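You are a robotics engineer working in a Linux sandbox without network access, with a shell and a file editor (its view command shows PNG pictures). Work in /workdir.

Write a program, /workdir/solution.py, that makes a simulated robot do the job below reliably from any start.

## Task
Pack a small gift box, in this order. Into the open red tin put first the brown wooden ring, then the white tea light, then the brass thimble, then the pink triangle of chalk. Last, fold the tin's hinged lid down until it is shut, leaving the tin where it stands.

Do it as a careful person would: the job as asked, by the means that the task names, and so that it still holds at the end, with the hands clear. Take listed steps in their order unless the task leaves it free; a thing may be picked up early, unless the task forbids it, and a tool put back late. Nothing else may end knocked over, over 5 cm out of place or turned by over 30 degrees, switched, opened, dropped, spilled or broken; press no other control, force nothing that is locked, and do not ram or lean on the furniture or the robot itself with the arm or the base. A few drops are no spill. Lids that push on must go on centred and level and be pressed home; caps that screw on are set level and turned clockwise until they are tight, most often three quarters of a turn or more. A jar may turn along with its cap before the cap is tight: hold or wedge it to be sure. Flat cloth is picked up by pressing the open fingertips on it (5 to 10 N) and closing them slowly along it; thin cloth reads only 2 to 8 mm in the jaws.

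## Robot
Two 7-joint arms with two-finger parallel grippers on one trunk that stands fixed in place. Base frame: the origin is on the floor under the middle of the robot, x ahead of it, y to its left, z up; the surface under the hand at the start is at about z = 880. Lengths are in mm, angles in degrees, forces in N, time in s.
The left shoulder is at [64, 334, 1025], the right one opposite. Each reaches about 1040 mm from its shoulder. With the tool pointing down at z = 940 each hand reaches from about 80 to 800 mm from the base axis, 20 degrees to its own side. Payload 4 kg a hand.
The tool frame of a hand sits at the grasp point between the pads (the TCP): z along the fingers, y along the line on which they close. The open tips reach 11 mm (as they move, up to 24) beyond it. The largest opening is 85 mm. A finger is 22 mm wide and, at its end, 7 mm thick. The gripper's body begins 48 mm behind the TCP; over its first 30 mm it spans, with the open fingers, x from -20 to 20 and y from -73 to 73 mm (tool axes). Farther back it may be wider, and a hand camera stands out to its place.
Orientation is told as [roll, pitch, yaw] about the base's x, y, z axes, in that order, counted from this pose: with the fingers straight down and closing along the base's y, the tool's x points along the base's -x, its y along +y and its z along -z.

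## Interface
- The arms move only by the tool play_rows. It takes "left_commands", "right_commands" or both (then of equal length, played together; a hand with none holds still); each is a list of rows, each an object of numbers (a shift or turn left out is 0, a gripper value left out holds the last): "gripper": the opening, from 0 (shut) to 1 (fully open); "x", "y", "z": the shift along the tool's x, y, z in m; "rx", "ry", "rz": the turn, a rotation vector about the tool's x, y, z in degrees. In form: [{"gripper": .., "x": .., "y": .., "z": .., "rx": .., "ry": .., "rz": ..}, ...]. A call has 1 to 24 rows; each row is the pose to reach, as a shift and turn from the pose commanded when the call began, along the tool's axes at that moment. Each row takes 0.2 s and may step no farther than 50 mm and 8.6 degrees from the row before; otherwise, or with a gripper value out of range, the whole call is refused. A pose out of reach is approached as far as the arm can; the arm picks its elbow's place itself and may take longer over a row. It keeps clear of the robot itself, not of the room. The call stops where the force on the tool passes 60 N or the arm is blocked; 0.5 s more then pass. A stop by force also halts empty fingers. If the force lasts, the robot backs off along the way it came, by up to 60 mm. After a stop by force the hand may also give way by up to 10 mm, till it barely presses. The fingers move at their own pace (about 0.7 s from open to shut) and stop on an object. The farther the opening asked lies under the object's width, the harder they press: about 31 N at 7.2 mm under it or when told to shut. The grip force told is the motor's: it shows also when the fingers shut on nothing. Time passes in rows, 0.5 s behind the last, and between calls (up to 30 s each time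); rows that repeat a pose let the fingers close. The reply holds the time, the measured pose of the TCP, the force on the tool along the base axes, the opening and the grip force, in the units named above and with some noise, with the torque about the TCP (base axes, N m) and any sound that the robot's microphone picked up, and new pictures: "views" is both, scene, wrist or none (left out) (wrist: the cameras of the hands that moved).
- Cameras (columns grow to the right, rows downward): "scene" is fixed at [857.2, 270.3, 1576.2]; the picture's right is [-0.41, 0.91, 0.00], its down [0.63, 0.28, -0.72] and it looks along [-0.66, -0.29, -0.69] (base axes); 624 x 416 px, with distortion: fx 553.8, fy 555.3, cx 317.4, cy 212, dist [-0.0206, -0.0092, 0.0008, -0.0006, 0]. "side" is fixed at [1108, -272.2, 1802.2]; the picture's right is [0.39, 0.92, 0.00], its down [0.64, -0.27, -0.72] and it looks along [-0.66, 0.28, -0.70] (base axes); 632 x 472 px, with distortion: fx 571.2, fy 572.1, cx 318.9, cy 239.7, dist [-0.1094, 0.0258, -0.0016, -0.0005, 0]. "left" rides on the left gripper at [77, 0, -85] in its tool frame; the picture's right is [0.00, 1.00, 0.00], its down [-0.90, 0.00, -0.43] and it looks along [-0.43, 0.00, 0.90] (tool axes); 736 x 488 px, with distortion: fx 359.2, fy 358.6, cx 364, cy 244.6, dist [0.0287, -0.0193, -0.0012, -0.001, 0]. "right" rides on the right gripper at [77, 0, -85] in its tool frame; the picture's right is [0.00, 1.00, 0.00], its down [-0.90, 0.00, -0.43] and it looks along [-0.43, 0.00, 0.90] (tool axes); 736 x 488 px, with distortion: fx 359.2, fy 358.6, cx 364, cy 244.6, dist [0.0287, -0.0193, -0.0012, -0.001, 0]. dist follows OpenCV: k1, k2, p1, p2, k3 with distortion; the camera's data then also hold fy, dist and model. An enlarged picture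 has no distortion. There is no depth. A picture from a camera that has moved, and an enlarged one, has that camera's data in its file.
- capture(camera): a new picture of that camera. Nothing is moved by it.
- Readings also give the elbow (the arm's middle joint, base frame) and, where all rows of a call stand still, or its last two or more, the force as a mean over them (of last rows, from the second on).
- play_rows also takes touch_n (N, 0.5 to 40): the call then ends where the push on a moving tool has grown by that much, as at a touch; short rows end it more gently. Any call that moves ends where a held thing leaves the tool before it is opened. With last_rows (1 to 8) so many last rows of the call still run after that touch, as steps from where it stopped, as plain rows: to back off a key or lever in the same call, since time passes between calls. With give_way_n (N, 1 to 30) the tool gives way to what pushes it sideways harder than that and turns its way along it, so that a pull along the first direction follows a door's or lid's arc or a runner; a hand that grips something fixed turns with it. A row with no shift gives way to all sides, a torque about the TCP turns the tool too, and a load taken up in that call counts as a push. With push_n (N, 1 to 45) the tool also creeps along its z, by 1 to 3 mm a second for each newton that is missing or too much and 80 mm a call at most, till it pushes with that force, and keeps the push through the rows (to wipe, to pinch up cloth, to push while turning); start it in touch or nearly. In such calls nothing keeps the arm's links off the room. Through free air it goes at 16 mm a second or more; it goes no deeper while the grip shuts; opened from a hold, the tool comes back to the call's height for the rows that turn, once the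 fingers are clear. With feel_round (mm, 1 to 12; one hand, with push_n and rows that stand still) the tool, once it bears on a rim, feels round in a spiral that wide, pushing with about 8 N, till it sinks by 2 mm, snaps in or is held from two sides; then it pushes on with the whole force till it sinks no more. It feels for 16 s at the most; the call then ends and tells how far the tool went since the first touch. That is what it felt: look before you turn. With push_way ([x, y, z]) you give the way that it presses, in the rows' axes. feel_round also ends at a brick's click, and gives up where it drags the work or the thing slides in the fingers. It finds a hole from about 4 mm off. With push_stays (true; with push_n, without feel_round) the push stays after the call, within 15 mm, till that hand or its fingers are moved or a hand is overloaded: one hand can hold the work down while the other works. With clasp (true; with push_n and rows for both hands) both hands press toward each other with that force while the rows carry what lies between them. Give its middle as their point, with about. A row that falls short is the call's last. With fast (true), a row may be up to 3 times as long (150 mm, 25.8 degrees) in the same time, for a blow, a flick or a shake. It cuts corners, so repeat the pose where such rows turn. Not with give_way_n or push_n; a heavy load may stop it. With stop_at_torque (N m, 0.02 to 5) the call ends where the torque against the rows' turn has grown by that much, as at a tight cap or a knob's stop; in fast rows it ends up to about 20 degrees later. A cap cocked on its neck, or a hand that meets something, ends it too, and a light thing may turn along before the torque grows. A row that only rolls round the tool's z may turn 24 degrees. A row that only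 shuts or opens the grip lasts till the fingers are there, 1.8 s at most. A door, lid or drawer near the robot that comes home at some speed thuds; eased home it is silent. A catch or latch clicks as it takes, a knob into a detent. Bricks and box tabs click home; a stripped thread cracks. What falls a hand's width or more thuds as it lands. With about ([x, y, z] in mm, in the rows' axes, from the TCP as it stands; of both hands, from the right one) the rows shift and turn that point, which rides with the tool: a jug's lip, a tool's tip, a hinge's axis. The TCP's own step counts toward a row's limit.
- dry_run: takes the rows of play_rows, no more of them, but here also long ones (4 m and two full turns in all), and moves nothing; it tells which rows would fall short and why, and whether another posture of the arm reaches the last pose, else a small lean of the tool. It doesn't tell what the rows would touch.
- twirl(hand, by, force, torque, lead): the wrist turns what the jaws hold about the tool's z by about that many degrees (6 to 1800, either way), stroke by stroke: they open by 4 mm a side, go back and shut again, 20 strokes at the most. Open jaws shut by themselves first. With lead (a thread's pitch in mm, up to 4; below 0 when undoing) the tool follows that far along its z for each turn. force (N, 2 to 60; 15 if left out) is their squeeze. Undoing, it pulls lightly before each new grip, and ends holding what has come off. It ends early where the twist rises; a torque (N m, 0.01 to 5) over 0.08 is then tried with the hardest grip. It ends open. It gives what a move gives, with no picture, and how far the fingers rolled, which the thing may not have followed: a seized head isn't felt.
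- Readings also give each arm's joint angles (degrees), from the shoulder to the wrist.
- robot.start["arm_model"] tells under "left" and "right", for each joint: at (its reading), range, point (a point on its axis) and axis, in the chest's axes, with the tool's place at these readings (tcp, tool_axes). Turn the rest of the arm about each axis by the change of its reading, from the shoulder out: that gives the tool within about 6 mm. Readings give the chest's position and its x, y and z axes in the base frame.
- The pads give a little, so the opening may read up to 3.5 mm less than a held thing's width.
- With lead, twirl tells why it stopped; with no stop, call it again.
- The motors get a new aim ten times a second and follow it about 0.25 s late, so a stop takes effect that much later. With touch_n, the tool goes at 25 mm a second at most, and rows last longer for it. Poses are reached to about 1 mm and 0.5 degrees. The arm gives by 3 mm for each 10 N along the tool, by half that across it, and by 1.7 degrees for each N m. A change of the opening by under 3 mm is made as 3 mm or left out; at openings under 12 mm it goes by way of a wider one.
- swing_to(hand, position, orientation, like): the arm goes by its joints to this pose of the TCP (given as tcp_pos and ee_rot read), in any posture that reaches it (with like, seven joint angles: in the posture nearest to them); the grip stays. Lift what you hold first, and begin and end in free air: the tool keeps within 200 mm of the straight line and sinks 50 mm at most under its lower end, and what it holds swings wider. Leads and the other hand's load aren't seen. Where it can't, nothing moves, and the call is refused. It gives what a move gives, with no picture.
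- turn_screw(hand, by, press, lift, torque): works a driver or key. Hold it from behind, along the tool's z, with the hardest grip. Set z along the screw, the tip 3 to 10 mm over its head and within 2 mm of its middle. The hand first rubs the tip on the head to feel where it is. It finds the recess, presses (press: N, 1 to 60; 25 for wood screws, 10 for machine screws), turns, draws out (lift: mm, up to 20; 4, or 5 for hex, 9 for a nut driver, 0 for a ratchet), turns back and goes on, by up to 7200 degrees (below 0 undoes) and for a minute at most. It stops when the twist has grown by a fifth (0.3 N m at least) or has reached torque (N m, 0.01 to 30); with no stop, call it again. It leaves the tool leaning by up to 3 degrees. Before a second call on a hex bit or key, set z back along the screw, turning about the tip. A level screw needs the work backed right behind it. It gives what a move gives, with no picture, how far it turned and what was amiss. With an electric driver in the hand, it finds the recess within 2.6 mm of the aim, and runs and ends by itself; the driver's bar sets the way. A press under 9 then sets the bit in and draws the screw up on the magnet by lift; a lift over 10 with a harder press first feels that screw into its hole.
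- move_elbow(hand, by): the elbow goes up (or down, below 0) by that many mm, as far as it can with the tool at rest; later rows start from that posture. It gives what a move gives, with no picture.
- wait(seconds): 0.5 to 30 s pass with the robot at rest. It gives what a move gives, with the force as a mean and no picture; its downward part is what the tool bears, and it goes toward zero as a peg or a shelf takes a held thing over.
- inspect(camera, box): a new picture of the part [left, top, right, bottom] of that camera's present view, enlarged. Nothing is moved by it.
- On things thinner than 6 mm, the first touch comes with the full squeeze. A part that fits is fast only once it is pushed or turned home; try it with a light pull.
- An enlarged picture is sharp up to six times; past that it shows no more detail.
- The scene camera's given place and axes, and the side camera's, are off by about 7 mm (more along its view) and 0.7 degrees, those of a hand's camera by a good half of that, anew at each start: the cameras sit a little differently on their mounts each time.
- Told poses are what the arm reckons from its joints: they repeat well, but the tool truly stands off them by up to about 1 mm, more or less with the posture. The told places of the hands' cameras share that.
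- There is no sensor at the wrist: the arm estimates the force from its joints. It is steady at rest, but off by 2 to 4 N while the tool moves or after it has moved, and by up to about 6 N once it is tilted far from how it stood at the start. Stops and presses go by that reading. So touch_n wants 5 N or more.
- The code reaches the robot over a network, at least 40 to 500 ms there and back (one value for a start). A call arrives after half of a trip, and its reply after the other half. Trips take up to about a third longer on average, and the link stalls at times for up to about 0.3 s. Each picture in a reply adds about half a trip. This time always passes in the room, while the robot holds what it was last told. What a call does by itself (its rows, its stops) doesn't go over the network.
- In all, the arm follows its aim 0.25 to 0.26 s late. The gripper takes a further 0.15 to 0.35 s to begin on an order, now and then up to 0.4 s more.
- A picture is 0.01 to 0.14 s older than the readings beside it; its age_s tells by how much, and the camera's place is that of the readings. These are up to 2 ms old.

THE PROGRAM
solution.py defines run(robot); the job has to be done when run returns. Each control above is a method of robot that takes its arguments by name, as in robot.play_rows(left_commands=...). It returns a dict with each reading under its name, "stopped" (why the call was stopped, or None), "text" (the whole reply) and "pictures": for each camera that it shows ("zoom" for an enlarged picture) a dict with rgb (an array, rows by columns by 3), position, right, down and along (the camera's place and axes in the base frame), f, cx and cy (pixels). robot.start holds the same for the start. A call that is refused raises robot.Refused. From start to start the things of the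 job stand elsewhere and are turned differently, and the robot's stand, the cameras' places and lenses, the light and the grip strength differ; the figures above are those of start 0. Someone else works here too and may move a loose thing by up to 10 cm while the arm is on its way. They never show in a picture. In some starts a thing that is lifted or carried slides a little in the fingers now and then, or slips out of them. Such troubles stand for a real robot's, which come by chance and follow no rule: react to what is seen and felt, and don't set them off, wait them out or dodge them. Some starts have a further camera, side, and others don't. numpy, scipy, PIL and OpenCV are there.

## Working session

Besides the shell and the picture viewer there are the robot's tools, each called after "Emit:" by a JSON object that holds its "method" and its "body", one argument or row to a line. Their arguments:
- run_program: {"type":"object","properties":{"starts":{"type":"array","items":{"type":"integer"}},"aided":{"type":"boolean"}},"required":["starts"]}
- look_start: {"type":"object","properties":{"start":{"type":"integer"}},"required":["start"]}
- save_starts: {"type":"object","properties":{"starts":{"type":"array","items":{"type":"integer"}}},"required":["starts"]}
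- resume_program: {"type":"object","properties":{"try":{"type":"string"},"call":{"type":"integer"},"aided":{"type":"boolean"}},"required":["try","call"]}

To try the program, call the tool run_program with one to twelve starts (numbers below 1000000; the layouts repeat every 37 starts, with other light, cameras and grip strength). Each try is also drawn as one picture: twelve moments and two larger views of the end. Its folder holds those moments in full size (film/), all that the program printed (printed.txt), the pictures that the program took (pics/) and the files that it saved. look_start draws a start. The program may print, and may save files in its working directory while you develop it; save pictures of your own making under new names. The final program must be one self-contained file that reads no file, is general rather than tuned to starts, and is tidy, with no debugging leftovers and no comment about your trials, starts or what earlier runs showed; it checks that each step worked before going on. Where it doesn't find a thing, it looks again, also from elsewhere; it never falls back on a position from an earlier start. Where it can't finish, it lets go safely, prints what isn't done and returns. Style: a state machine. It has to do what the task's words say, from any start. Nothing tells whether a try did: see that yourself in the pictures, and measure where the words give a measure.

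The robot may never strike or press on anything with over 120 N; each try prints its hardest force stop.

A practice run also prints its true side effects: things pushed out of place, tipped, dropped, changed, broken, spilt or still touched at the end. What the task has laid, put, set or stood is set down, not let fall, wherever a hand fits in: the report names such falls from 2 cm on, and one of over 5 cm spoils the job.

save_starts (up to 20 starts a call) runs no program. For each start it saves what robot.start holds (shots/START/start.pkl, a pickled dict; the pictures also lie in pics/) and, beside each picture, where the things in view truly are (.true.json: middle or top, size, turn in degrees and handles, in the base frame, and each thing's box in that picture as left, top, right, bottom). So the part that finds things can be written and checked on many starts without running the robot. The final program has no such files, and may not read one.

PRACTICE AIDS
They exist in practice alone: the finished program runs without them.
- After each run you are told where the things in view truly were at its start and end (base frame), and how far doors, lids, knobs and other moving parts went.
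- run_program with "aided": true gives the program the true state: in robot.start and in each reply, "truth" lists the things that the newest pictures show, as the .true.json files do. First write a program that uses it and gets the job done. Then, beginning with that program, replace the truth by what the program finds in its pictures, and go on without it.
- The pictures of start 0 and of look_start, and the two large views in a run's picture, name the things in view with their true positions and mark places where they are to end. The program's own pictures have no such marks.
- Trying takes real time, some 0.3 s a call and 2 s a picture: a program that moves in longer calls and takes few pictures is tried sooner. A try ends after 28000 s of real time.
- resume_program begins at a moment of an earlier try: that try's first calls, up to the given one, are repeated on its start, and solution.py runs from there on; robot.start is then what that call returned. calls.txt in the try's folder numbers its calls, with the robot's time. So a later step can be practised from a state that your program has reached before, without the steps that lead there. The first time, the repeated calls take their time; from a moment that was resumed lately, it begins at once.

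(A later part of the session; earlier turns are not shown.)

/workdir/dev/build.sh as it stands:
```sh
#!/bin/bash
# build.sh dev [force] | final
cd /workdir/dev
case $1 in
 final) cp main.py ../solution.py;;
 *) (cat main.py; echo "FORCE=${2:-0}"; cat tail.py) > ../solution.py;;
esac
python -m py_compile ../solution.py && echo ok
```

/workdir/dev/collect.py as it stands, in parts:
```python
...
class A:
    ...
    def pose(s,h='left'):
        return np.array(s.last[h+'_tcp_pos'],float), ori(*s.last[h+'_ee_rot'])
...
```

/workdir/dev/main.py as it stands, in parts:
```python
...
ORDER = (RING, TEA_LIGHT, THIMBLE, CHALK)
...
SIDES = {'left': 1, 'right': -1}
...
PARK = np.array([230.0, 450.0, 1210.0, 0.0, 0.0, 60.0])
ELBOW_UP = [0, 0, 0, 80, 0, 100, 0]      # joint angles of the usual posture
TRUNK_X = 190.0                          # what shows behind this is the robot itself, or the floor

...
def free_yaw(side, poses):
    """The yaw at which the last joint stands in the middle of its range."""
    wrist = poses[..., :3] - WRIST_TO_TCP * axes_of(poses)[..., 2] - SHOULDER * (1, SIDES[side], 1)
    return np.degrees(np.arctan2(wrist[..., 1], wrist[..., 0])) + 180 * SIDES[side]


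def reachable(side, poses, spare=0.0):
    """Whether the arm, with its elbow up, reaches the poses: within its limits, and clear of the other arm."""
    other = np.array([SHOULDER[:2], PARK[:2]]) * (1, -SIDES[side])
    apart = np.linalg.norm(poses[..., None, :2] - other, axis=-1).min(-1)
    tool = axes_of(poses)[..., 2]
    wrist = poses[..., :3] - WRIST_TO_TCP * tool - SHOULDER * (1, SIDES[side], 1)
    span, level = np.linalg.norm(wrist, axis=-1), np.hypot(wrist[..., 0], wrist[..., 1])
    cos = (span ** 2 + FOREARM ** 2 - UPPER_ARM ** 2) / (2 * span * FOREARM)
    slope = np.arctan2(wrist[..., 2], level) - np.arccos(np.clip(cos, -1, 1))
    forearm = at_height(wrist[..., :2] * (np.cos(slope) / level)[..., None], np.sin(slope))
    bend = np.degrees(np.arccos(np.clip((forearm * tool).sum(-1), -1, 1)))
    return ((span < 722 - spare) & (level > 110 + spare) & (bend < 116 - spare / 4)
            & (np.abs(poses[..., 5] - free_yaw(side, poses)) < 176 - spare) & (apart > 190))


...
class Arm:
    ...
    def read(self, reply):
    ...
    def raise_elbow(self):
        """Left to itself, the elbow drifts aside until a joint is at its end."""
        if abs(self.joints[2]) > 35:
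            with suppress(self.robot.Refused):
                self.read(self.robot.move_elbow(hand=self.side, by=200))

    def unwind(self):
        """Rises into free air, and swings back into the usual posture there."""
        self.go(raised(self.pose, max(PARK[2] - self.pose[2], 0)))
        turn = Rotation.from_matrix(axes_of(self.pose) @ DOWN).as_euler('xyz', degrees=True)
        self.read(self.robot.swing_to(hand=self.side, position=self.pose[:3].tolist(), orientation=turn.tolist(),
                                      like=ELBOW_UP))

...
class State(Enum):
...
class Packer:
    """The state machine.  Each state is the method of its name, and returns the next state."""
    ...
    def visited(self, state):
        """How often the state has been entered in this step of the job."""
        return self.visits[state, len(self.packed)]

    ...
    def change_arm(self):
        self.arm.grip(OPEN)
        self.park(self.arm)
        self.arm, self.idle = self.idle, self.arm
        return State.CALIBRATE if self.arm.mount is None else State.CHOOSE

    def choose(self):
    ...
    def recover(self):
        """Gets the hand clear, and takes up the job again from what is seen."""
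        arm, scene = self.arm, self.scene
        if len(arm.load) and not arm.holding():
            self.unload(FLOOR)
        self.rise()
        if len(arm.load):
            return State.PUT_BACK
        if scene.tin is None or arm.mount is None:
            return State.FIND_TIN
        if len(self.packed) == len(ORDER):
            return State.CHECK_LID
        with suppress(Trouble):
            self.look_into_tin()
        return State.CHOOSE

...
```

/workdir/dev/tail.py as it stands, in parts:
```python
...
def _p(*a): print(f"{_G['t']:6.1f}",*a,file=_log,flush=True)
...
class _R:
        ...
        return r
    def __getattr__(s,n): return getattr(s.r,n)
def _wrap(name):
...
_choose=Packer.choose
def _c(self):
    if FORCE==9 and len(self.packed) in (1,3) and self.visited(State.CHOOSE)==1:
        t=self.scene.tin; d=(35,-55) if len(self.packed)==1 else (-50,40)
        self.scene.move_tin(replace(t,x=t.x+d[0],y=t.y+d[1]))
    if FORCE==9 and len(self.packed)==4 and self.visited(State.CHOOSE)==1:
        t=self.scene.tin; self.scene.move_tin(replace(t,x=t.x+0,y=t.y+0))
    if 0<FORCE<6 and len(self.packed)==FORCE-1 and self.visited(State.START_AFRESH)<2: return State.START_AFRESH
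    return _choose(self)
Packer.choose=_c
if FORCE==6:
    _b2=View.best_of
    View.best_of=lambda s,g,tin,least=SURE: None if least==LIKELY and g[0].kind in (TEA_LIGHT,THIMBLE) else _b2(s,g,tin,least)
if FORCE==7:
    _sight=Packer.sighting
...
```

```bash
cd /workdir/dev; python - <<'E'
s=open('/workdir/dev/main.py').read()
def rep(old,new):
    global s
    assert s.count(old)==1,old
    s=s.replace(old,new)
rep('''        if abs(self.joints[2]) > 35:
            with suppress(self.robot.Refused):
                self.read(self.robot.move_elbow(hand=self.side, by=200))
''','''        with suppress(self.robot.Refused):
            if abs(self.joints[2]) > 35:
                self.read(self.robot.move_elbow(hand=self.side, by=200))
            if abs(self.joints[2]) > 75 and not len(self.load):     # it came up with the shoulder turned round
                self.unwind()
''')
rep('''        return State.CALIBRATE if self.arm.mount is None else State.CHOOSE
''','''        return State.CALIBRATE if self.scene.tin and self.arm.mount is None else State.CHOOSE
''')
rep('''            return State.START_AFRESH
        if len(self.packed) == len(ORDER):
            return State.FOLD_LID
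''','''            return State.START_AFRESH
        if self.scene.tin is None or self.arm.mount is None:
            return State.PREPARE
        if len(self.packed) == len(ORDER):
            return State.FOLD_LID
''')
rep('''        if scene.tin is None or arm.mount is None:
            return State.FIND_TIN
''','''        if scene.tin is None or arm.mount is None:
            return State.CHOOSE
''')
open('/workdir/dev/main.py','w').write(s)
t=open('tail.py').read()
if 'def swing_to' not in t:
    t=t.replace("    def __getattr__(s,n)","""    def swing_to(s,**k):
        try: r=s.r.swing_to(**k)
        except s.Refused as e: _p('   SWING refused',e); raise
        h=k['hand']; _p('   SWING',h,r[h+'_tcp_pos'],r[h+'_joint angles'],r['stopped']); return r
    def move_elbow(s,**k):
        r=s.r.move_elbow(**k); h=k['hand']; _p('   ELBOW',h,r[h+'_joint angles'],r['stopped']); return r
    def __getattr__(s,n)""")
    t=t.replace("if FORCE==7:","if FORCE==-1: Packer.choose=lambda self: _choose(self) if self.visited(State.CHOOSE)>0 and (self.arm.mount is None or self.scene.tin is None) else (State.CHANGE_ARM if self.idle.mount is None else State.RETREAT)\nif FORCE==7:")
open('tail.py','w').write(t)
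E
awk 'length>120' main.py; ./build.sh dev -1
```

```text
ok
```

Emit:
{"method": "run_program", "body": {
  "starts": [937232,300,301,334,336,339,349,351,355,6,16,328],
  "aided": true
}}

```text
start 937232: the program ran to its end; ended at 68 s after 31 calls; force stops 0; side effects: none; picture: runs/045_start937232/film.png
truly, at the start (base frame, mm): cedar ring middle [350.0, -55.0, 885.0], turned 37.0 degrees; red hinged tin top [450.0, 0.0, 884.0], turned -90.0 degrees; tea light middle [251.0, -83.0, 887.0], turned 43.0 degrees; thimble middle [328.0, 212.0, 890.0], turned -55.0 degrees; tailors chalk middle [506.0, 132.0, 883.0], turned 85.0 degrees; red hinged tin lid middle [501.0, 0.0, 988.0], turned to 92.0 degrees (shut 0.0, open 105.0); striped tea towel middle [450.0, -310.0, 881.0], its own corners [[670.0, -446.0, 881.0], [641.0, -146.0, 881.0], [239.0, -180.0, 881.0], [268.0, -480.0, 881.0]], 100% lying open; red hinged tin middle [450.0, 0.0, 910.0], turned -90.0 degrees; folded hand towel middle [788.0, -277.0, 966.0], its own corners [[709.0, -388.0, 985.0], [685.0, -377.0, 978.0], [881.0, -380.0, 963.0], [863.0, -385.0, 971.0]], 19% lying open; folded hand towel middle [787.0, -272.0, 932.0], turned 90.0 degrees
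truly, at the end (base frame, mm): cedar ring middle [350.0, -55.0, 885.0], turned 37.0 degrees; tea light middle [251.0, -83.0, 887.0], turned 43.0 degrees; thimble middle [328.0, 212.0, 890.0], turned -55.0 degrees; tailors chalk middle [506.0, 132.0, 883.0], turned 85.0 degrees; red hinged tin lid middle [501.0, 0.0, 988.0], turned to 92.0 degrees (shut 0.0, open 105.0); ironing press plug middle [255.0, -560.0, 928.0], turned 90.0 degrees; striped tea towel middle [450.0, -310.0, 881.0], its own corners [[670.0, -446.0, 881.0], [641.0, -146.0, 881.0], [239.0, -180.0, 881.0], [268.0, -480.0, 881.0]], 100% lying open; ironing press cord middle [497.0, -550.0, 895.0]
truly, parts that move: red hinged tin lid turns from 0 (shut) to 105 (open) degrees: 92 at the start, 92 to 92 on the way, 92 at the end
Not done: the brown wooden ring is not in the tin.
Not done: the white tea light is not in the tin.
Not done: the brass thimble is not in the tin.
Not done: the pink chalk is not in the tin.
Not done: the lid is not shut.

start 300: the program ran to its end; ended at 72 s after 33 calls; force stops 0; side effects: none; picture: runs/045_start300/film.png
truly, at the start (base frame, mm): cedar ring middle [383.0, 89.0, 885.0], turned -57.0 degrees; red hinged tin top [450.0, -50.0, 884.0], turned -90.0 degrees; tea light middle [272.0, -127.0, 887.0], turned 44.0 degrees; thimble middle [337.0, -146.0, 890.0], turned 108.0 degrees; tailors chalk middle [308.0, 137.0, 883.0], turned -51.0 degrees; red hinged tin lid middle [501.0, -50.0, 988.0], turned to 92.0 degrees (shut 0.0, open 105.0); striped tea towel middle [450.0, -360.0, 881.0], its own corners [[670.0, -496.0, 881.0], [641.0, -196.0, 881.0], [239.0, -230.0, 881.0], [268.0, -530.0, 881.0]], 100% lying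 open; red hinged tin middle [450.0, -50.0, 910.0], turned -90.0 degrees; ironing press plug middle [255.0, -610.0, 928.0], turned 90.0 degrees; folded hand towel middle [788.0, -327.0, 966.0], its own corners [[709.0, -438.0, 985.0], [685.0, -427.0, 978.0], [881.0, -430.0, 963.0], [863.0, -435.0, 971.0]], 19% lying open
truly, at the end (base frame, mm): cedar ring middle [383.0, 89.0, 885.0], turned -57.0 degrees; tea light middle [272.0, -127.0, 887.0], turned 44.0 degrees; thimble middle [337.0, -146.0, 890.0], turned 108.0 degrees; tailors chalk middle [308.0, 137.0, 883.0], turned -51.0 degrees; red hinged tin lid middle [501.0, -50.0, 988.0], turned to 92.0 degrees (shut 0.0, open 105.0); ironing press plug middle [255.0, -610.0, 928.0], turned 90.0 degrees; striped tea towel middle [450.0, -360.0, 881.0], its own corners [[670.0, -496.0, 881.0], [641.0, -196.0, 881.0], [239.0, -230.0, 881.0], [268.0, -530.0, 881.0]], 100% lying open; ironing press cord middle [497.0, -600.0, 895.0]
truly, parts that move: red hinged tin lid turns from 0 (shut) to 105 (open) degrees: 92 at the start, 92 to 92 on the way, 92 at the end
Not done: the brown wooden ring is not in the tin.
Not done: the white tea light is not in the tin.
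Not done: the brass thimble is not in the tin.
Not done: the pink chalk is not in the tin.
Not done: the lid is not shut.

start 301: the program ran to its end; ended at 48 s after 25 calls; force stops 0; side effects: none; picture: runs/045_start301/film.png
truly, at the start (base frame, mm): cedar ring middle [277.0, -65.0, 885.0], turned -176.0 degrees; red hinged tin top [500.0, -100.0, 884.0], turned -90.0 degrees; tea light middle [458.0, 102.0, 887.0], turned 4.0 degrees; thimble middle [404.0, -101.0, 890.0], turned -28.0 degrees; tailors chalk middle [408.0, -180.0, 883.0], turned -102.0 degrees; red hinged tin lid middle [551.0, -100.0, 988.0], turned to 92.0 degrees (shut 0.0, open 105.0); red hinged tin middle [500.0, -100.0, 910.0], turned -90.0 degrees; striped tea towel middle [500.0, -410.0, 881.0], its own corners [[720.0, -546.0, 881.0], [691.0, -246.0, 881.0], [289.0, -280.0, 881.0], [318.0, -580.0, 881.0]], 100% lying open
truly, at the end (base frame, mm): cedar ring middle [277.0, -65.0, 885.0], turned -176.0 degrees; red hinged tin top [500.0, -100.0, 884.0], turned -90.0 degrees; tea light middle [458.0, 102.0, 887.0], turned 4.0 degrees; thimble middle [404.0, -101.0, 890.0], turned -28.0 degrees; tailors chalk middle [408.0, -180.0, 883.0], turned -102.0 degrees; red hinged tin lid middle [551.0, -100.0, 988.0], turned to 92.0 degrees (shut 0.0, open 105.0); ironing press plug middle [305.0, -660.0, 928.0], turned 90.0 degrees; striped tea towel middle [500.0, -410.0, 881.0], its own corners [[720.0, -546.0, 881.0], [691.0, -246.0, 881.0], [289.0, -280.0, 881.0], [318.0, -580.0, 881.0]], 100% lying open
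truly, parts that move: red hinged tin lid turns from 0 (shut) to 105 (open) degrees: 92 at the start, 92 to 92 on the way, 92 at the end
Not done: the brown wooden ring is not in the tin.
Not done: the white tea light is not in the tin.
Not done: the brass thimble is not in the tin.
Not done: the pink chalk is not in the tin.
Not done: the lid is not shut.

start 334: the program ran to its end; ended at 49 s after 27 calls; force stops 0; side effects: none; picture: runs/045_start334/film.png
truly, at the start (base frame, mm): cedar ring middle [237.0, -154.0, 885.0], turned -141.0 degrees; red hinged tin top [450.0, -50.0, 884.0], turned -90.0 degrees; tea light middle [552.0, -46.0, 887.0], turned 120.0 degrees; thimble middle [335.0, -153.0, 890.0], turned 105.0 degrees; tailors chalk middle [364.0, 40.0, 883.0], turned 157.0 degrees; red hinged tin lid middle [501.0, -50.0, 988.0], turned to 92.0 degrees (shut 0.0, open 105.0); striped tea towel middle [450.0, -360.0, 881.0], its own corners [[670.0, -496.0, 881.0], [641.0, -196.0, 881.0], [239.0, -230.0, 881.0], [268.0, -530.0, 881.0]], 100% lying open; red hinged tin middle [450.0, -50.0, 910.0], turned -90.0 degrees; ironing press cord middle [497.0, -600.0, 895.0]; folded hand towel middle [788.0, -327.0, 966.0], its own corners [[709.0, -438.0, 985.0], [685.0, -427.0, 978.0], [881.0, -430.0, 963.0], [863.0, -435.0, 971.0]], 19% lying open; ironing press plug middle [255.0, -610.0, 928.0], turned 90.0 degrees; folded hand towel middle [787.0, -322.0, 932.0], turned 90.0 degrees; folded hand towel middle [791.0, -319.0, 897.0], turned 88.0 degrees
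truly, at the end (base frame, mm): cedar ring middle [237.0, -154.0, 885.0], turned -141.0 degrees; red hinged tin top [450.0, -50.0, 884.0], turned -90.0 degrees; tea light middle [552.0, -46.0, 887.0], turned 120.0 degrees; thimble middle [335.0, -153.0, 890.0], turned 105.0 degrees; tailors chalk middle [364.0, 40.0, 883.0], turned 157.0 degrees; red hinged tin lid middle [501.0, -50.0, 988.0], turned to 92.0 degrees (shut 0.0, open 105.0); ironing press plug middle [255.0, -610.0, 928.0], turned 90.0 degrees; striped tea towel middle [450.0, -360.0, 881.0], its own corners [[670.0, -496.0, 881.0], [641.0, -196.0, 881.0], [239.0, -230.0, 881.0], [268.0, -530.0, 881.0]], 100% lying open; ironing press cord middle [497.0, -600.0, 895.0]
truly, parts that move: red hinged tin lid turns from 0 (shut) to 105 (open) degrees: 92 at the start, 92 to 92 on the way, 92 at the end
Not done: the brown wooden ring is not in the tin.
Not done: the white tea light is not in the tin.
Not done: the brass thimble is not in the tin.
Not done: the pink chalk is not in the tin.
Not done: the lid is not shut.

start 336: the program ran to its end; ended at 41 s after 24 calls; force stops 0; side effects: none; picture: runs/045_start336/film.png
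truly, at the start (base frame, mm): cedar ring middle [338.0, -142.0, 885.0], turned -119.0 degrees; red hinged tin top [550.0, -100.0, 884.0], turned -90.0 degrees; tea light middle [571.0, 106.0, 887.0], turned -122.0 degrees; thimble middle [335.0, -220.0, 890.0], turned 129.0 degrees; tailors chalk middle [356.0, 84.0, 883.0], turned 100.0 degrees; red hinged tin lid middle [601.0, -100.0, 988.0], turned to 92.0 degrees (shut 0.0, open 105.0); red hinged tin middle [550.0, -100.0, 910.0], turned -90.0 degrees; striped tea towel middle [550.0, -410.0, 881.0], its own corners [[770.0, -546.0, 881.0], [741.0, -246.0, 881.0], [339.0, -280.0, 881.0], [368.0, -580.0, 881.0]], 100% lying open
truly, at the end (base frame, mm): cedar ring middle [338.0, -142.0, 885.0], turned -119.0 degrees; red hinged tin top [550.0, -100.0, 884.0], turned -90.0 degrees; tea light middle [571.0, 106.0, 887.0], turned -122.0 degrees; thimble middle [335.0, -220.0, 890.0], turned 129.0 degrees; tailors chalk middle [356.0, 84.0, 883.0], turned 100.0 degrees; red hinged tin lid middle [601.0, -100.0, 988.0], turned to 92.0 degrees (shut 0.0, open 105.0); ironing press plug middle [355.0, -660.0, 928.0], turned 90.0 degrees
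truly, parts that move: red hinged tin lid turns from 0 (shut) to 105 (open) degrees: 92 at the start, 92 to 92 on the way, 92 at the end
Not done: the brown wooden ring is not in the tin.
Not done: the white tea light is not in the tin.
Not done: the brass thimble is not in the tin.
Not done: the pink chalk is not in the tin.
Not done: the lid is not shut.

start 339: the program ran to its end; ended at 58 s after 29 calls; force stops 0; side effects: none; picture: runs/045_start339/film.png
truly, at the start (base frame, mm): cedar ring middle [340.0, 84.0, 885.0], turned -150.0 degrees; red hinged tin top [500.0, 0.0, 884.0], turned -90.0 degrees; tea light middle [300.0, 208.0, 887.0], turned -121.0 degrees; thimble middle [494.0, 193.0, 890.0], turned -165.0 degrees; tailors chalk middle [613.0, 223.0, 883.0], turned -30.0 degrees; red hinged tin lid middle [551.0, 0.0, 988.0], turned to 92.0 degrees (shut 0.0, open 105.0); red hinged tin middle [500.0, 0.0, 910.0], turned -90.0 degrees; striped tea towel middle [500.0, -310.0, 881.0], its own corners [[720.0, -446.0, 881.0], [691.0, -146.0, 881.0], [289.0, -180.0, 881.0], [318.0, -480.0, 881.0]], 100% lying open
truly, at the end (base frame, mm): cedar ring middle [340.0, 84.0, 885.0], turned -150.0 degrees; red hinged tin top [500.0, 0.0, 884.0], turned -90.0 degrees; tea light middle [300.0, 208.0, 887.0], turned -121.0 degrees; thimble middle [494.0, 193.0, 890.0], turned -165.0 degrees; tailors chalk middle [613.0, 223.0, 883.0], turned -30.0 degrees; red hinged tin lid middle [551.0, 0.0, 988.0], turned to 92.0 degrees (shut 0.0, open 105.0); ironing press plug middle [305.0, -560.0, 928.0], turned 90.0 degrees; striped tea towel middle [500.0, -310.0, 881.0], its own corners [[720.0, -446.0, 881.0], [691.0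, -146.0, 881.0], [289.0, -180.0, 881.0], [318.0, -480.0, 881.0]], 100% lying open
truly, parts that move: red hinged tin lid turns from 0 (shut) to 105 (open) degrees: 92 at the start, 92 to 92 on the way, 92 at the end
Not done: the brown wooden ring is not in the tin.
Not done: the white tea light is not in the tin.
Not done: the brass thimble is not in the tin.
Not done: the pink chalk is not in the tin.
Not done: the lid is not shut.

start 349: the program ran to its end; ended at 45 s after 25 calls; force stops 0; side effects: none; picture: runs/045_start349/film.png
truly, at the start (base frame, mm): cedar ring middle [368.0, -214.0, 885.0], turned 3.0 degrees; red hinged tin top [500.0, -100.0, 884.0], turned -90.0 degrees; tea light middle [285.0, -153.0, 887.0], turned 33.0 degrees; thimble middle [429.0, -106.0, 890.0], turned -118.0 degrees; tailors chalk middle [313.0, -77.0, 883.0], turned -174.0 degrees; red hinged tin lid middle [551.0, -100.0, 988.0], turned to 92.0 degrees (shut 0.0, open 105.0); red hinged tin middle [500.0, -100.0, 910.0], turned -90.0 degrees; striped tea towel middle [500.0, -410.0, 881.0], its own corners [[720.0, -546.0, 881.0], [691.0, -246.0, 881.0], [289.0, -280.0, 881.0], [318.0, -580.0, 881.0]], 100% lying open
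truly, at the end (base frame, mm): cedar ring middle [368.0, -214.0, 885.0], turned 3.0 degrees; red hinged tin top [500.0, -100.0, 884.0], turned -90.0 degrees; tea light middle [285.0, -153.0, 887.0], turned 33.0 degrees; thimble middle [429.0, -106.0, 890.0], turned -118.0 degrees; tailors chalk middle [313.0, -77.0, 883.0], turned -174.0 degrees; red hinged tin lid middle [551.0, -100.0, 988.0], turned to 92.0 degrees (shut 0.0, open 105.0); ironing press plug middle [305.0, -660.0, 928.0], turned 90.0 degrees; striped tea towel middle [500.0, -410.0, 881.0], its own corners [[720.0, -546.0, 881.0], [691.0, -246.0, 881.0], [289.0, -280.0, 881.0], [318.0, -580.0, 881.0]], 100% lying open
truly, parts that move: red hinged tin lid turns from 0 (shut) to 105 (open) degrees: 92 at the start, 92 to 92 on the way, 92 at the end
Not done: the brown wooden ring is not in the tin.
Not done: the white tea light is not in the tin.
Not done: the brass thimble is not in the tin.
Not done: the pink chalk is not in the tin.
Not done: the lid is not shut.

start 351: the program ran to its end; ended at 70 s after 30 calls; force stops 0; side effects: none; picture: runs/045_start351/film.png
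truly, at the start (base frame, mm): cedar ring middle [281.0, -131.0, 885.0], turned -144.0 degrees; red hinged tin top [500.0, -50.0, 884.0], turned -90.0 degrees; tea light middle [417.0, -84.0, 887.0], turned 100.0 degrees; thimble middle [296.0, 24.0, 890.0], turned 161.0 degrees; tailors chalk middle [362.0, 138.0, 883.0], turned 25.0 degrees; red hinged tin lid middle [551.0, -50.0, 988.0], turned to 92.0 degrees (shut 0.0, open 105.0); red hinged tin middle [500.0, -50.0, 910.0], turned -90.0 degrees; striped tea towel middle [500.0, -360.0, 881.0], its own corners [[720.0, -496.0, 881.0], [691.0, -196.0, 881.0], [289.0, -230.0, 881.0], [318.0, -530.0, 881.0]], 100% lying open
truly, at the end (base frame, mm): cedar ring middle [281.0, -131.0, 885.0], turned -144.0 degrees; red hinged tin top [500.0, -50.0, 884.0], turned -90.0 degrees; tea light middle [417.0, -84.0, 887.0], turned 100.0 degrees; thimble middle [296.0, 24.0, 890.0], turned 161.0 degrees; tailors chalk middle [362.0, 138.0, 883.0], turned 25.0 degrees; red hinged tin lid middle [551.0, -50.0, 988.0], turned to 92.0 degrees (shut 0.0, open 105.0); ironing press plug middle [305.0, -610.0, 928.0], turned 90.0 degrees; striped tea towel middle [500.0, -360.0, 881.0], its own corners [[720.0, -496.0, 881.0], [691.0, -196.0, 881.0], [289.0, -230.0, 881.0], [318.0, -530.0, 881.0]], 100% lying open
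truly, parts that move: red hinged tin lid turns from 0 (shut) to 105 (open) degrees: 92 at the start, 92 to 92 on the way, 92 at the end
Not done: the brown wooden ring is not in the tin.
Not done: the white tea light is not in the tin.
Not done: the brass thimble is not in the tin.
Not done: the pink chalk is not in the tin.
Not done: the lid is not shut.

start 355: the program ran to its end; ended at 51 s after 25 calls; force stops 0; side effects: none; picture: runs/045_start355/film.png
truly, at the start (base frame, mm): cedar ring middle [350.0, -55.0, 885.0], turned 37.0 degrees; red hinged tin top [450.0, 0.0, 884.0], turned -90.0 degrees; tea light middle [251.0, -83.0, 887.0], turned 43.0 degrees; thimble middle [328.0, 212.0, 890.0], turned -55.0 degrees; tailors chalk middle [506.0, 132.0, 883.0], turned 85.0 degrees; red hinged tin lid middle [501.0, 0.0, 988.0], turned to 92.0 degrees (shut 0.0, open 105.0); red hinged tin middle [450.0, 0.0, 910.0], turned -90.0 degrees; striped tea towel middle [450.0, -310.0, 881.0], its own corners [[670.0, -446.0, 881.0], [641.0, -146.0, 881.0], [239.0, -180.0, 881.0], [268.0, -480.0, 881.0]], 100% lying open
truly, at the end (base frame, mm): cedar ring middle [350.0, -55.0, 885.0], turned 37.0 degrees; red hinged tin top [450.0, 0.0, 884.0], turned -90.0 degrees; tea light middle [251.0, -83.0, 887.0], turned 43.0 degrees; thimble middle [328.0, 212.0, 890.0], turned -55.0 degrees; tailors chalk middle [506.0, 132.0, 883.0], turned 85.0 degrees; red hinged tin lid middle [501.0, 0.0, 988.0], turned to 92.0 degrees (shut 0.0, open 105.0); ironing press plug middle [255.0, -560.0, 928.0], turned 90.0 degrees; striped tea towel middle [450.0, -310.0, 881.0], its own corners [[670.0, -446.0, 881.0], [641.0, -146.0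, 881.0], [239.0, -180.0, 881.0], [268.0, -480.0, 881.0]], 100% lying open; ironing press cord middle [497.0, -550.0, 895.0]
truly, parts that move: red hinged tin lid turns from 0 (shut) to 105 (open) degrees: 92 at the start, 92 to 92 on the way, 92 at the end
Not done: the brown wooden ring is not in the tin.
Not done: the white tea light is not in the tin.
Not done: the brass thimble is not in the tin.
Not done: the pink chalk is not in the tin.
Not done: the lid is not shut.

start 6: the program ran to its end; ended at 48 s after 28 calls; force stops 0; side effects: none; picture: runs/045_start6/film.png
truly, at the start (base frame, mm): cedar ring middle [340.0, 84.0, 885.0], turned -150.0 degrees; red hinged tin top [500.0, 0.0, 884.0], turned -90.0 degrees; tea light middle [300.0, 208.0, 887.0], turned -121.0 degrees; thimble middle [494.0, 193.0, 890.0], turned -165.0 degrees; tailors chalk middle [613.0, 223.0, 883.0], turned -30.0 degrees; red hinged tin lid middle [551.0, 0.0, 988.0], turned to 92.0 degrees (shut 0.0, open 105.0); red hinged tin middle [500.0, 0.0, 910.0], turned -90.0 degrees; striped tea towel middle [500.0, -310.0, 881.0], its own corners [[720.0, -446.0, 881.0], [691.0, -146.0, 881.0], [289.0, -180.0, 881.0], [318.0, -480.0, 881.0]], 100% lying open
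truly, at the end (base frame, mm): cedar ring middle [340.0, 84.0, 885.0], turned -150.0 degrees; red hinged tin top [500.0, 0.0, 884.0], turned -90.0 degrees; tea light middle [300.0, 208.0, 887.0], turned -121.0 degrees; thimble middle [494.0, 193.0, 890.0], turned -165.0 degrees; tailors chalk middle [613.0, 223.0, 883.0], turned -30.0 degrees; red hinged tin lid middle [551.0, 0.0, 988.0], turned to 92.0 degrees (shut 0.0, open 105.0); ironing press plug middle [305.0, -560.0, 928.0], turned 90.0 degrees; striped tea towel middle [500.0, -310.0, 881.0], its own corners [[720.0, -446.0, 881.0], [691.0, -146.0, 881.0], [289.0, -180.0, 881.0], [318.0, -480.0, 881.0]], 100% lying open
truly, parts that move: red hinged tin lid turns from 0 (shut) to 105 (open) degrees: 92 at the start, 92 to 92 on the way, 92 at the end
Not done: the brown wooden ring is not in the tin.
Not done: the white tea light is not in the tin.
Not done: the brass thimble is not in the tin.
Not done: the pink chalk is not in the tin.
Not done: the lid is not shut.

start 16: the program ran to its end; ended at 44 s after 25 calls; force stops 0; side effects: none; picture: runs/045_start16/film.png
truly, at the start (base frame, mm): cedar ring middle [368.0, -214.0, 885.0], turned 3.0 degrees; red hinged tin top [500.0, -100.0, 884.0], turned -90.0 degrees; tea light middle [285.0, -153.0, 887.0], turned 33.0 degrees; thimble middle [429.0, -106.0, 890.0], turned -118.0 degrees; tailors chalk middle [313.0, -77.0, 883.0], turned -174.0 degrees; red hinged tin lid middle [551.0, -100.0, 988.0], turned to 92.0 degrees (shut 0.0, open 105.0); red hinged tin middle [500.0, -100.0, 910.0], turned -90.0 degrees; striped tea towel middle [500.0, -410.0, 881.0], its own corners [[720.0, -546.0, 881.0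], [691.0, -246.0, 881.0], [289.0, -280.0, 881.0], [318.0, -580.0, 881.0]], 100% lying open
truly, at the end (base frame, mm): cedar ring middle [368.0, -214.0, 885.0], turned 3.0 degrees; red hinged tin top [500.0, -100.0, 884.0], turned -90.0 degrees; tea light middle [285.0, -153.0, 887.0], turned 33.0 degrees; thimble middle [429.0, -106.0, 890.0], turned -118.0 degrees; tailors chalk middle [313.0, -77.0, 883.0], turned -174.0 degrees; red hinged tin lid middle [551.0, -100.0, 988.0], turned to 92.0 degrees (shut 0.0, open 105.0); ironing press plug middle [305.0, -660.0, 928.0], turned 90.0 degrees; striped tea towel middle [500.0, -410.0, 881.0], its own corners [[720.0, -546.0, 881.0], [691.0, -246.0, 881.0], [289.0, -280.0, 881.0], [318.0, -580.0, 881.0]], 100% lying open
truly, parts that move: red hinged tin lid turns from 0 (shut) to 105 (open) degrees: 92 at the start, 92 to 92 on the way, 92 at the end
Not done: the brown wooden ring is not in the tin.
Not done: the white tea light is not in the tin.
Not done: the brass thimble is not in the tin.
Not done: the pink chalk is not in the tin.
Not done: the lid is not shut.

start 328: the program ran to its end; ended at 48 s after 26 calls; force stops 0; side effects: none; picture: runs/045_start328/film.png
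truly, at the start (base frame, mm): cedar ring middle [398.0, 124.0, 885.0], turned -119.0 degrees; red hinged tin top [500.0, 0.0, 884.0], turned -90.0 degrees; tea light middle [342.0, -3.0, 887.0], turned -147.0 degrees; thimble middle [341.0, 133.0, 890.0], turned -62.0 degrees; tailors chalk middle [597.0, 121.0, 883.0], turned 94.0 degrees; red hinged tin lid middle [551.0, 0.0, 988.0], turned to 92.0 degrees (shut 0.0, open 105.0); red hinged tin middle [500.0, 0.0, 910.0], turned -90.0 degrees; striped tea towel middle [499.0, -310.0, 881.0], its own corners [[719.0, -446.0, 881.0], [691.0, -146.0, 881.0], [289.0, -180.0, 881.0], [318.0, -480.0, 881.0]], 100% lying open
truly, at the end (base frame, mm): cedar ring middle [398.0, 124.0, 885.0], turned -119.0 degrees; red hinged tin top [500.0, 0.0, 884.0], turned -90.0 degrees; tea light middle [342.0, -3.0, 887.0], turned -147.0 degrees; thimble middle [341.0, 133.0, 890.0], turned -62.0 degrees; tailors chalk middle [597.0, 121.0, 883.0], turned 94.0 degrees; red hinged tin lid middle [551.0, 0.0, 988.0], turned to 92.0 degrees (shut 0.0, open 105.0); ironing press plug middle [305.0, -560.0, 928.0], turned 90.0 degrees; striped tea towel middle [499.0, -310.0, 881.0], its own corners [[719.0, -446.0, 881.0], [691.0, -146.0, 881.0], [289.0, -180.0, 881.0], [318.0, -480.0, 881.0]], 100% lying open
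truly, parts that move: red hinged tin lid turns from 0 (shut) to 105 (open) degrees: 92 at the start, 92 to 92 on the way, 92 at the end
Not done: the brown wooden ring is not in the tin.
Not done: the white tea light is not in the tin.
Not done: the brass thimble is not in the tin.
Not done: the pink chalk is not in the tin.
Not done: the lid is not shut.
```

```bash
cd /workdir/runs; for d in 041_*; do echo == $d; grep -E "SWING|ELBOW|RECOVER|AFRESH|GIVE" $d/log.txt | cut -c1-150; done
```

```text
== 041_*grep: 041_*/log.txt: No such file or directory
```

```bash
cd /workdir/runs; for d in 045_*; do echo == $d; grep -E "SWING|ELBOW|RECOVER|AFRESH|GIVE" $d/log.txt | cut -c1-150; done
```

```text
== 045_start16
   0.0    ELBOW right [83.0, -7.0, 66.5, 89.5, 6.5, 93.2, 163.7] None
  23.3    ELBOW right [18.2, -18.3, 31.9, 88.2, 10.2, 107.2, 135.6] None
== 045_start300
   0.0    ELBOW right [122.5, -8.9, 98.9, 85.0, 8.8, 93.5, 157.1] None
   3.1    SWING right [389.3, -245.2, 1210.5] [-39.3, 30.0, -102.2, 69.9, 32.5, 113.3, 129.5] None
  15.2    ELBOW left [-3.5, 14.7, -36.7, 73.0, 8.7, 95.1, 148.5] None
  17.8    ELBOW left [42.9, 11.7, -10.7, 63.4, 6.1, 102.0, 128.2] None
  37.0    ELBOW right [-168.3, 15.3, -146.4, 86.5, 8.9, 106.3, 143.3] None
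  40.3    SWING right [229.5, -449.5, 1210.5] [64.8, -34.0, 40.5, 88.2, 23.8, 117.0, 101.5] None
  61.4    ELBOW right [59.3, 32.5, 36.1, 57.3, -9.9, 100.3, 61.7] None
  65.8    ELBOW right [34.6, 33.4, 25.2, 54.5, -24.3, 105.0, 43.9] None
== 045_start301
   0.0    ELBOW right [84.6, -7.4, 50.1, 79.5, 6.1, 105.3, 146.9] None
  25.2    ELBOW right [-9.9, -14.2, 16.8, 87.7, 4.1, 106.1, 147.4] None
== 045_start328
   3.0    ELBOW left [-24.4, 14.3, -57.9, 77.3, 12.1, 94.9, 148.4] None
   6.6    ELBOW left [20.2, 16.0, -46.2, 62.4, 16.4, 103.8, 119.3] None
  11.4    ELBOW left [38.7, 14.7, -24.2, 64.8, 23.7, 91.5, 121.3] None
== 045_start334
   0.0    ELBOW right [136.5, -10.8, 128.3, 79.0, 8.6, 94.0, 172.9] None
   3.9    SWING right [436.0, -325.5, 1210.0] [130.3, -34.5, 76.1, 66.9, 37.9, 116.6, 142.1] None
  28.7    ELBOW right [4.6, -16.2, 24.9, 88.3, 7.2, 106.1, 141.5] None
== 045_start336
   0.0    ELBOW right [-20.5, 6.0, -39.6, 82.1, 3.8, 93.2, 161.3] None
  24.4    ELBOW right [-18.3, 4.3, -51.9, 79.8, 5.9, 79.6, 115.7] None
  27.2    ELBOW right [23.2, 24.2, -8.1, 66.9, 8.3, 80.4, 148.7] None
== 045_start339
   3.4    ELBOW left [79.3, -9.5, 44.2, 78.2, 7.0, 108.5, 146.8] None
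   6.7    ELBOW left [81.0, 12.4, 41.9, 65.0, -5.1, 101.8, 138.6] None
  11.9    ELBOW left [84.5, 14.1, 40.9, 66.8, 5.0, 88.1, 134.9] None
  16.1    ELBOW left [57.0, 27.3, 28.1, 63.8, -7.3, 83.0, 147.7] None
  22.6    ELBOW left [52.4, 45.7, 36.0, 31.8, -16.8, 112.3, 59.4] None
  29.0    ELBOW left [38.9, 37.8, 12.4, 43.9, -7.8, 99.0, 0.0] None
== 045_start349
   0.0    ELBOW right [86.9, -13.1, 62.8, 75.6, 12.4, 109.9, 159.6] None
  23.7    ELBOW right [-13.4, -14.0, 14.4, 87.7, 3.6, 105.9, 148.4] None
== 045_start351
   0.0    ELBOW right [139.2, -5.4, 120.9, 77.9, 4.9, 99.2, 162.7] None
   2.9    SWING right [390.6, -242.3, 1209.6] [-38.5, 30.7, -102.6, 69.8, 33.0, 113.5, 128.8] None
  36.0    ELBOW right [-173.1, 15.1, -149.1, 86.7, 8.0, 105.9, 145.1] None
  39.7    SWING right [230.1, -449.2, 1210.5] [64.7, -34.2, 39.9, 88.5, 24.1, 116.9, 101.2] None
  60.0    ELBOW right [49.5, 37.5, 26.9, 46.1, -6.9, 103.8, 61.7] None
== 045_start355
   2.8    ELBOW left [-11.9, 6.4, -31.6, 81.2, 3.4, 93.3, 160.6] None
   7.9    ELBOW left [52.8, 11.2, 2.8, 63.9, 3.2, 101.7, 130.9] None
== 045_start6
   3.4    ELBOW left [96.0, -9.6, 57.3, 77.0, 8.5, 108.0, 143.5] None
   5.8    ELBOW left [79.5, 12.2, 40.1, 64.9, -4.9, 101.8, 138.3] None
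  11.0    ELBOW left [83.8, 13.7, 38.9, 66.9, 5.9, 88.5, 134.0] None
  13.6    ELBOW left [57.2, 26.9, 27.3, 64.6, -6.4, 82.7, 146.9] None
  18.6    ELBOW left [51.3, 44.0, 29.1, 33.8, -11.8, 110.5, 57.7] None
== 045_start937232
   3.6    ELBOW left [126.9, -11.8, 98.5, 83.9, 11.7, 94.2, 152.7] None
   6.8    SWING left [393.9, 237.0, 1209.9] [-36.3, 30.9, -101.4, 68.8, 33.4, 113.9, 128.0] None
  19.4    ELBOW left [19.7, 15.7, -46.5, 62.7, 16.5, 103.5, 119.7] None
  25.5    ELBOW left [28.1, 13.3, -46.2, 69.2, 28.6, 94.7, 110.7] None
  29.6    ELBOW left [27.2, 23.8, -30.2, 70.7, 20.3, 82.7, 123.9] None
  48.8    ELBOW right [-11.5, 6.0, -73.5, 80.6, 16.3, 83.1, 87.5] None
  52.5    ELBOW right [29.5, 22.8, -25.3, 71.1, 17.8, 82.0, 126.1] None
```

```bash
cd /workdir/dev; python - <<'E'
s=open('/workdir/dev/main.py').read()
def rep(old,new):
    global s
    assert s.count(old)==1,old
    s=s.replace(old,new)
rep('''ELBOW_UP = [0, 0, 0, 80, 0, 100, 0]      # joint angles of the usual posture
''','')
rep('''def reachable(side, poses, spare=0.0):''','''def usual_posture(side, pose):
    """Rough joint angles with which the arm takes the pose with its elbow up."""
    yaw = float(free_yaw(side, pose))
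    return [180 - SIDES[side] * yaw, 10, 0, 75, 0, 100, float(np.clip(SIDES[side] * (yaw - pose[5]), -170, 170))]


def reachable(side, poses, spare=0.0):''')
rep('like=ELBOW_UP))','like=usual_posture(self.side, self.pose)))')
open('/workdir/dev/main.py','w').write(s)
E
python - <<'E'
import main as M,numpy as np
print(M.usual_posture('left',np.array([394,236,1210,0,0,0.])),M.usual_posture('right',np.array([389,-245,1210,0,0,0.])),M.usual_posture('right',M.PARK*(1,-1,1,1,1,-1)))
E
awk 'length>120' main.py; ./build.sh dev 3
```

```text
[16.445584443496614, 10, 0, 75, 0, 100, 163.5544155565034] [15.225462505130025, 10, 0, 75, 0, 100, 164.77453749486997] [-34.624155079948935, 10, 0, 75, 0, 100, 154.62415507994893]
ok
```

Emit:
{"method": "run_program", "body": {
  "starts": [937232,300,334,351],
  "aided": true
}}

```text
start 937232: the program ran to its end; ended at 309 s after 152 calls; force stops 0; side effects: none; picture: runs/046_start937232/film.png
truly, at the start (base frame, mm): cedar ring middle [350.0, -55.0, 885.0], turned 37.0 degrees; red hinged tin top [450.0, 0.0, 884.0], turned -90.0 degrees; tea light middle [251.0, -83.0, 887.0], turned 43.0 degrees; thimble middle [328.0, 212.0, 890.0], turned -55.0 degrees; tailors chalk middle [506.0, 132.0, 883.0], turned 85.0 degrees; red hinged tin lid middle [501.0, 0.0, 988.0], turned to 92.0 degrees (shut 0.0, open 105.0); striped tea towel middle [450.0, -310.0, 881.0], its own corners [[670.0, -446.0, 881.0], [641.0, -146.0, 881.0], [239.0, -180.0, 881.0], [268.0, -480.0, 881.0]], 100% lying open; red hinged tin middle [450.0, 0.0, 910.0], turned -90.0 degrees; folded hand towel middle [788.0, -277.0, 966.0], its own corners [[709.0, -388.0, 985.0], [685.0, -377.0, 978.0], [881.0, -380.0, 963.0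], [863.0, -385.0, 971.0]], 19% lying open; folded hand towel middle [787.0, -272.0, 932.0], turned 90.0 degrees
truly, at the end (base frame, mm): cedar ring middle [432.0, 40.0, 889.0], turned -115.0 degrees; red hinged tin top [450.0, 2.0, 884.0], turned -90.0 degrees; tea light middle [467.0, -19.0, 891.0], turned -56.0 degrees; thimble middle [477.0, 28.0, 894.0], turned 7.0 degrees; tailors chalk middle [427.0, -35.0, 887.0], turned 118.0 degrees; red hinged tin lid middle [449.0, 2.0, 943.0], turned to -0.0 degrees (shut 0.0, open 105.0); ironing press plug middle [255.0, -560.0, 928.0], turned 90.0 degrees; striped tea towel middle [450.0, -310.0, 881.0], its own corners [[670.0, -446.0, 881.0], [641.0, -146.0, 881.0], [239.0, -180.0, 881.0], [268.0, -480.0, 881.0]], 100% lying open; ironing press cord middle [497.0, -550.0, 895.0]
truly, parts that move: red hinged tin lid turns from 0 (shut) to 105 (open) degrees: 92 at the start, -0 to 92 on the way, -0 at the end
All four things are in the tin, and its lid is shut.

start 300: the program ran to its end; ended at 260 s after 152 calls; force stops 0; side effects: none; picture: runs/046_start300/film.png
truly, at the start (base frame, mm): cedar ring middle [383.0, 89.0, 885.0], turned -57.0 degrees; red hinged tin top [450.0, -50.0, 884.0], turned -90.0 degrees; tea light middle [272.0, -127.0, 887.0], turned 44.0 degrees; thimble middle [337.0, -146.0, 890.0], turned 108.0 degrees; tailors chalk middle [308.0, 137.0, 883.0], turned -51.0 degrees; red hinged tin lid middle [501.0, -50.0, 988.0], turned to 92.0 degrees (shut 0.0, open 105.0); striped tea towel middle [450.0, -360.0, 881.0], its own corners [[670.0, -496.0, 881.0], [641.0, -196.0, 881.0], [239.0, -230.0, 881.0], [268.0, -530.0, 881.0]], 100%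 lying open; red hinged tin middle [450.0, -50.0, 910.0], turned -90.0 degrees; ironing press plug middle [255.0, -610.0, 928.0], turned 90.0 degrees; folded hand towel middle [788.0, -327.0, 966.0], its own corners [[709.0, -438.0, 985.0], [685.0, -427.0, 978.0], [881.0, -430.0, 963.0], [863.0, -435.0, 971.0]], 19% lying open
truly, at the end (base frame, mm): cedar ring middle [438.0, -13.0, 889.0], turned 165.0 degrees; red hinged tin top [450.0, -50.0, 884.0], turned -90.0 degrees; tea light middle [467.0, -70.0, 891.0], turned -46.0 degrees; thimble middle [476.0, -22.0, 894.0], turned -152.0 degrees; tailors chalk middle [433.0, -76.0, 887.0], turned 0.0 degrees; red hinged tin lid middle [449.0, -50.0, 943.0], turned to -0.0 degrees (shut 0.0, open 105.0); ironing press plug middle [255.0, -610.0, 928.0], turned 90.0 degrees; striped tea towel middle [450.0, -360.0, 881.0], its own corners [[670.0, -496.0, 881.0], [641.0, -196.0, 881.0], [239.0, -230.0, 881.0], [268.0, -530.0, 881.0]], 100% lying open; ironing press cord middle [497.0, -600.0, 895.0]
truly, parts that move: red hinged tin lid turns from 0 (shut) to 105 (open) degrees: 92 at the start, -0 to 92 on the way, -0 at the end
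All four things are in the tin, and its lid is shut.

start 334: the program ran to its end; ended at 283 s after 156 calls; force stops 0; side effects: none; picture: runs/046_start334/film.png
truly, at the start (base frame, mm): cedar ring middle [237.0, -154.0, 885.0], turned -141.0 degrees; red hinged tin top [450.0, -50.0, 884.0], turned -90.0 degrees; tea light middle [552.0, -46.0, 887.0], turned 120.0 degrees; thimble middle [335.0, -153.0, 890.0], turned 105.0 degrees; tailors chalk middle [364.0, 40.0, 883.0], turned 157.0 degrees; red hinged tin lid middle [501.0, -50.0, 988.0], turned to 92.0 degrees (shut 0.0, open 105.0); striped tea towel middle [450.0, -360.0, 881.0], its own corners [[670.0, -496.0, 881.0], [641.0, -196.0, 881.0], [239.0, -230.0, 881.0], [268.0, -530.0, 881.0]], 100% lying open; red hinged tin middle [450.0, -50.0, 910.0], turned -90.0 degrees; ironing press cord middle [497.0, -600.0, 895.0]; folded hand towel middle [788.0, -327.0, 966.0], its own corners [[709.0, -438.0, 985.0], [685.0, -427.0, 978.0], [881.0, -430.0, 963.0], [863.0, -435.0, 971.0]], 19% lying open; ironing press plug middle [255.0, -610.0, 928.0], turned 90.0 degrees; folded hand towel middle [787.0, -322.0, 932.0], turned 90.0 degrees; folded hand towel middle [791.0, -319.0, 897.0], turned 88.0 degrees
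truly, at the end (base frame, mm): cedar ring middle [435.0, -12.0, 889.0], turned 36.0 degrees; red hinged tin top [450.0, -50.0, 884.0], turned -90.0 degrees; tea light middle [466.0, -69.0, 891.0], turned -76.0 degrees; thimble middle [476.0, -22.0, 894.0], turned -147.0 degrees; tailors chalk middle [439.0, -88.0, 887.0], turned -117.0 degrees; red hinged tin lid middle [449.0, -50.0, 943.0], turned to -0.0 degrees (shut 0.0, open 105.0); ironing press plug middle [255.0, -610.0, 928.0], turned 90.0 degrees; striped tea towel middle [450.0, -360.0, 881.0], its own corners [[670.0, -496.0, 881.0], [641.0, -196.0, 881.0], [239.0, -230.0, 881.0], [268.0, -530.0, 881.0]], 100% lying open; ironing press cord middle [497.0, -600.0, 895.0]
truly, parts that move: red hinged tin lid turns from 0 (shut) to 105 (open) degrees: 92 at the start, -0 to 92 on the way, -0 at the end
All four things are in the tin, and its lid is shut.

start 351: the program ran to its end; ended at 305 s after 173 calls; force stops 0; side effects: none; picture: runs/046_start351/film.png
truly, at the start (base frame, mm): cedar ring middle [281.0, -131.0, 885.0], turned -144.0 degrees; red hinged tin top [500.0, -50.0, 884.0], turned -90.0 degrees; tea light middle [417.0, -84.0, 887.0], turned 100.0 degrees; thimble middle [296.0, 24.0, 890.0], turned 161.0 degrees; tailors chalk middle [362.0, 138.0, 883.0], turned 25.0 degrees; red hinged tin lid middle [551.0, -50.0, 988.0], turned to 92.0 degrees (shut 0.0, open 105.0); red hinged tin middle [500.0, -50.0, 910.0], turned -90.0 degrees; striped tea towel middle [500.0, -360.0, 881.0], its own corners [[720.0, -496.0, 881.0], [691.0, -196.0, 881.0], [289.0, -230.0, 881.0], [318.0, -530.0, 881.0]], 100% lying open
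truly, at the end (base frame, mm): cedar ring middle [485.0, -13.0, 889.0], turned 159.0 degrees; red hinged tin top [500.0, -50.0, 884.0], turned -90.0 degrees; tea light middle [516.0, -71.0, 891.0], turned 71.0 degrees; thimble middle [529.0, -23.0, 894.0], turned -21.0 degrees; tailors chalk middle [476.0, -89.0, 887.0], turned 118.0 degrees; red hinged tin lid middle [499.0, -50.0, 943.0], turned to -0.0 degrees (shut 0.0, open 105.0); ironing press plug middle [305.0, -610.0, 928.0], turned 90.0 degrees; striped tea towel middle [500.0, -360.0, 881.0], its own corners [[720.0, -496.0, 881.0], [691.0, -196.0, 881.0], [289.0, -230.0, 881.0], [318.0, -530.0, 881.0]], 100% lying open
truly, parts that move: red hinged tin lid turns from 0 (shut) to 105 (open) degrees: 92 at the start, -0 to 92 on the way, -0 at the end
CARRY: the thing slipped out of the fingers
All four things are in the tin, and its lid is shut.
```

```bash
cd /workdir/runs; for d in 046_*; do echo == $d; grep -E "SWING|RECOVER|AFRESH|GIVE|CHANGE" $d/log.txt | cut -c1-150; done
```

```text
== 046_start300
   3.1    SWING right [389.7, -245.8, 1210.2] [11.0, 4.8, -3.4, 71.3, 0.1, 103.8, 165.8] None
 125.9 START_AFRESH 2 tin [450.9 -48.6  -0.6  92.3]
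 131.2    SWING left [229.2, 450.2, 1209.6] [-12.6, -14.2, 15.2, 87.9, 3.6, 105.8, 148.3] None
 131.2 START_AFRESH 2 tin [450.9 -48.6  -0.6  92.3]
 134.2    SWING left [229.8, 449.5, 1210.9] [-12.5, -14.2, 15.1, 87.7, 3.6, 106.0, 148.0] None
 134.2 CHANGE_ARM 2 tin [450.9 -48.6  -0.6  92.3]
== 046_start334
   3.9    SWING right [435.5, -326.2, 1210.1] [-15.2, 10.6, -21.0, 65.3, 4.1, 104.4, 175.7] None
 146.6 START_AFRESH 2 tin [448.8 -48.4  -0.5  92.5]
 153.2    SWING left [230.9, 450.6, 1209.6] [-11.6, -13.8, 15.7, 87.6, 3.9, 106.0, 147.7] None
 153.2 START_AFRESH 2 tin [448.8 -48.4  -0.5  92.5]
 156.2    SWING left [229.9, 449.8, 1210.4] [-11.5, -13.9, 15.6, 87.5, 3.9, 106.2, 147.6] None
 156.2 CHANGE_ARM 2 tin [448.8 -48.4  -0.5  92.5]
== 046_start351
   3.0    SWING right [390.5, -242.2, 1209.2] [14.0, 4.8, -0.8, 71.4, 0.1, 103.5, 165.3] None
  46.5 RECOVER 0 tin [499.4 -49.9   0.2  91.7]
 154.1 START_AFRESH 2 tin [499.9 -49.3   0.3  92. ]
 159.6    SWING left [230.9, 450.0, 1210.0] [-10.8, -14.2, 15.9, 87.8, 4.1, 105.8, 147.5] None
 159.6 START_AFRESH 2 tin [499.9 -49.3   0.3  92. ]
 162.5    SWING left [229.7, 450.1, 1209.9] [-10.7, -14.3, 16.0, 87.8, 4.2, 105.8, 147.5] None
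 162.5 CHANGE_ARM 2 tin [499.9 -49.3   0.3  92. ]
== 046_start937232
   6.8    SWING left [393.9, 237.3, 1209.8] [16.4, 5.5, 1.3, 70.6, -0.1, 103.8, 165.0] None
 144.3 START_AFRESH 2 tin [449.    0.9  -0.3  92.2]
 149.8    SWING left [228.4, 447.9, 1211.5] [-12.8, -14.3, 14.5, 87.7, 3.8, 106.2, 147.3] None
 149.8 START_AFRESH 2 tin [449.    0.9  -0.3  92.2]
 153.2    SWING left [229.8, 449.8, 1209.9] [-12.6, -14.1, 14.9, 87.8, 3.8, 105.9, 148.0] None
 153.2 CHANGE_ARM 2 tin [449.    0.9  -0.3  92.2]
```

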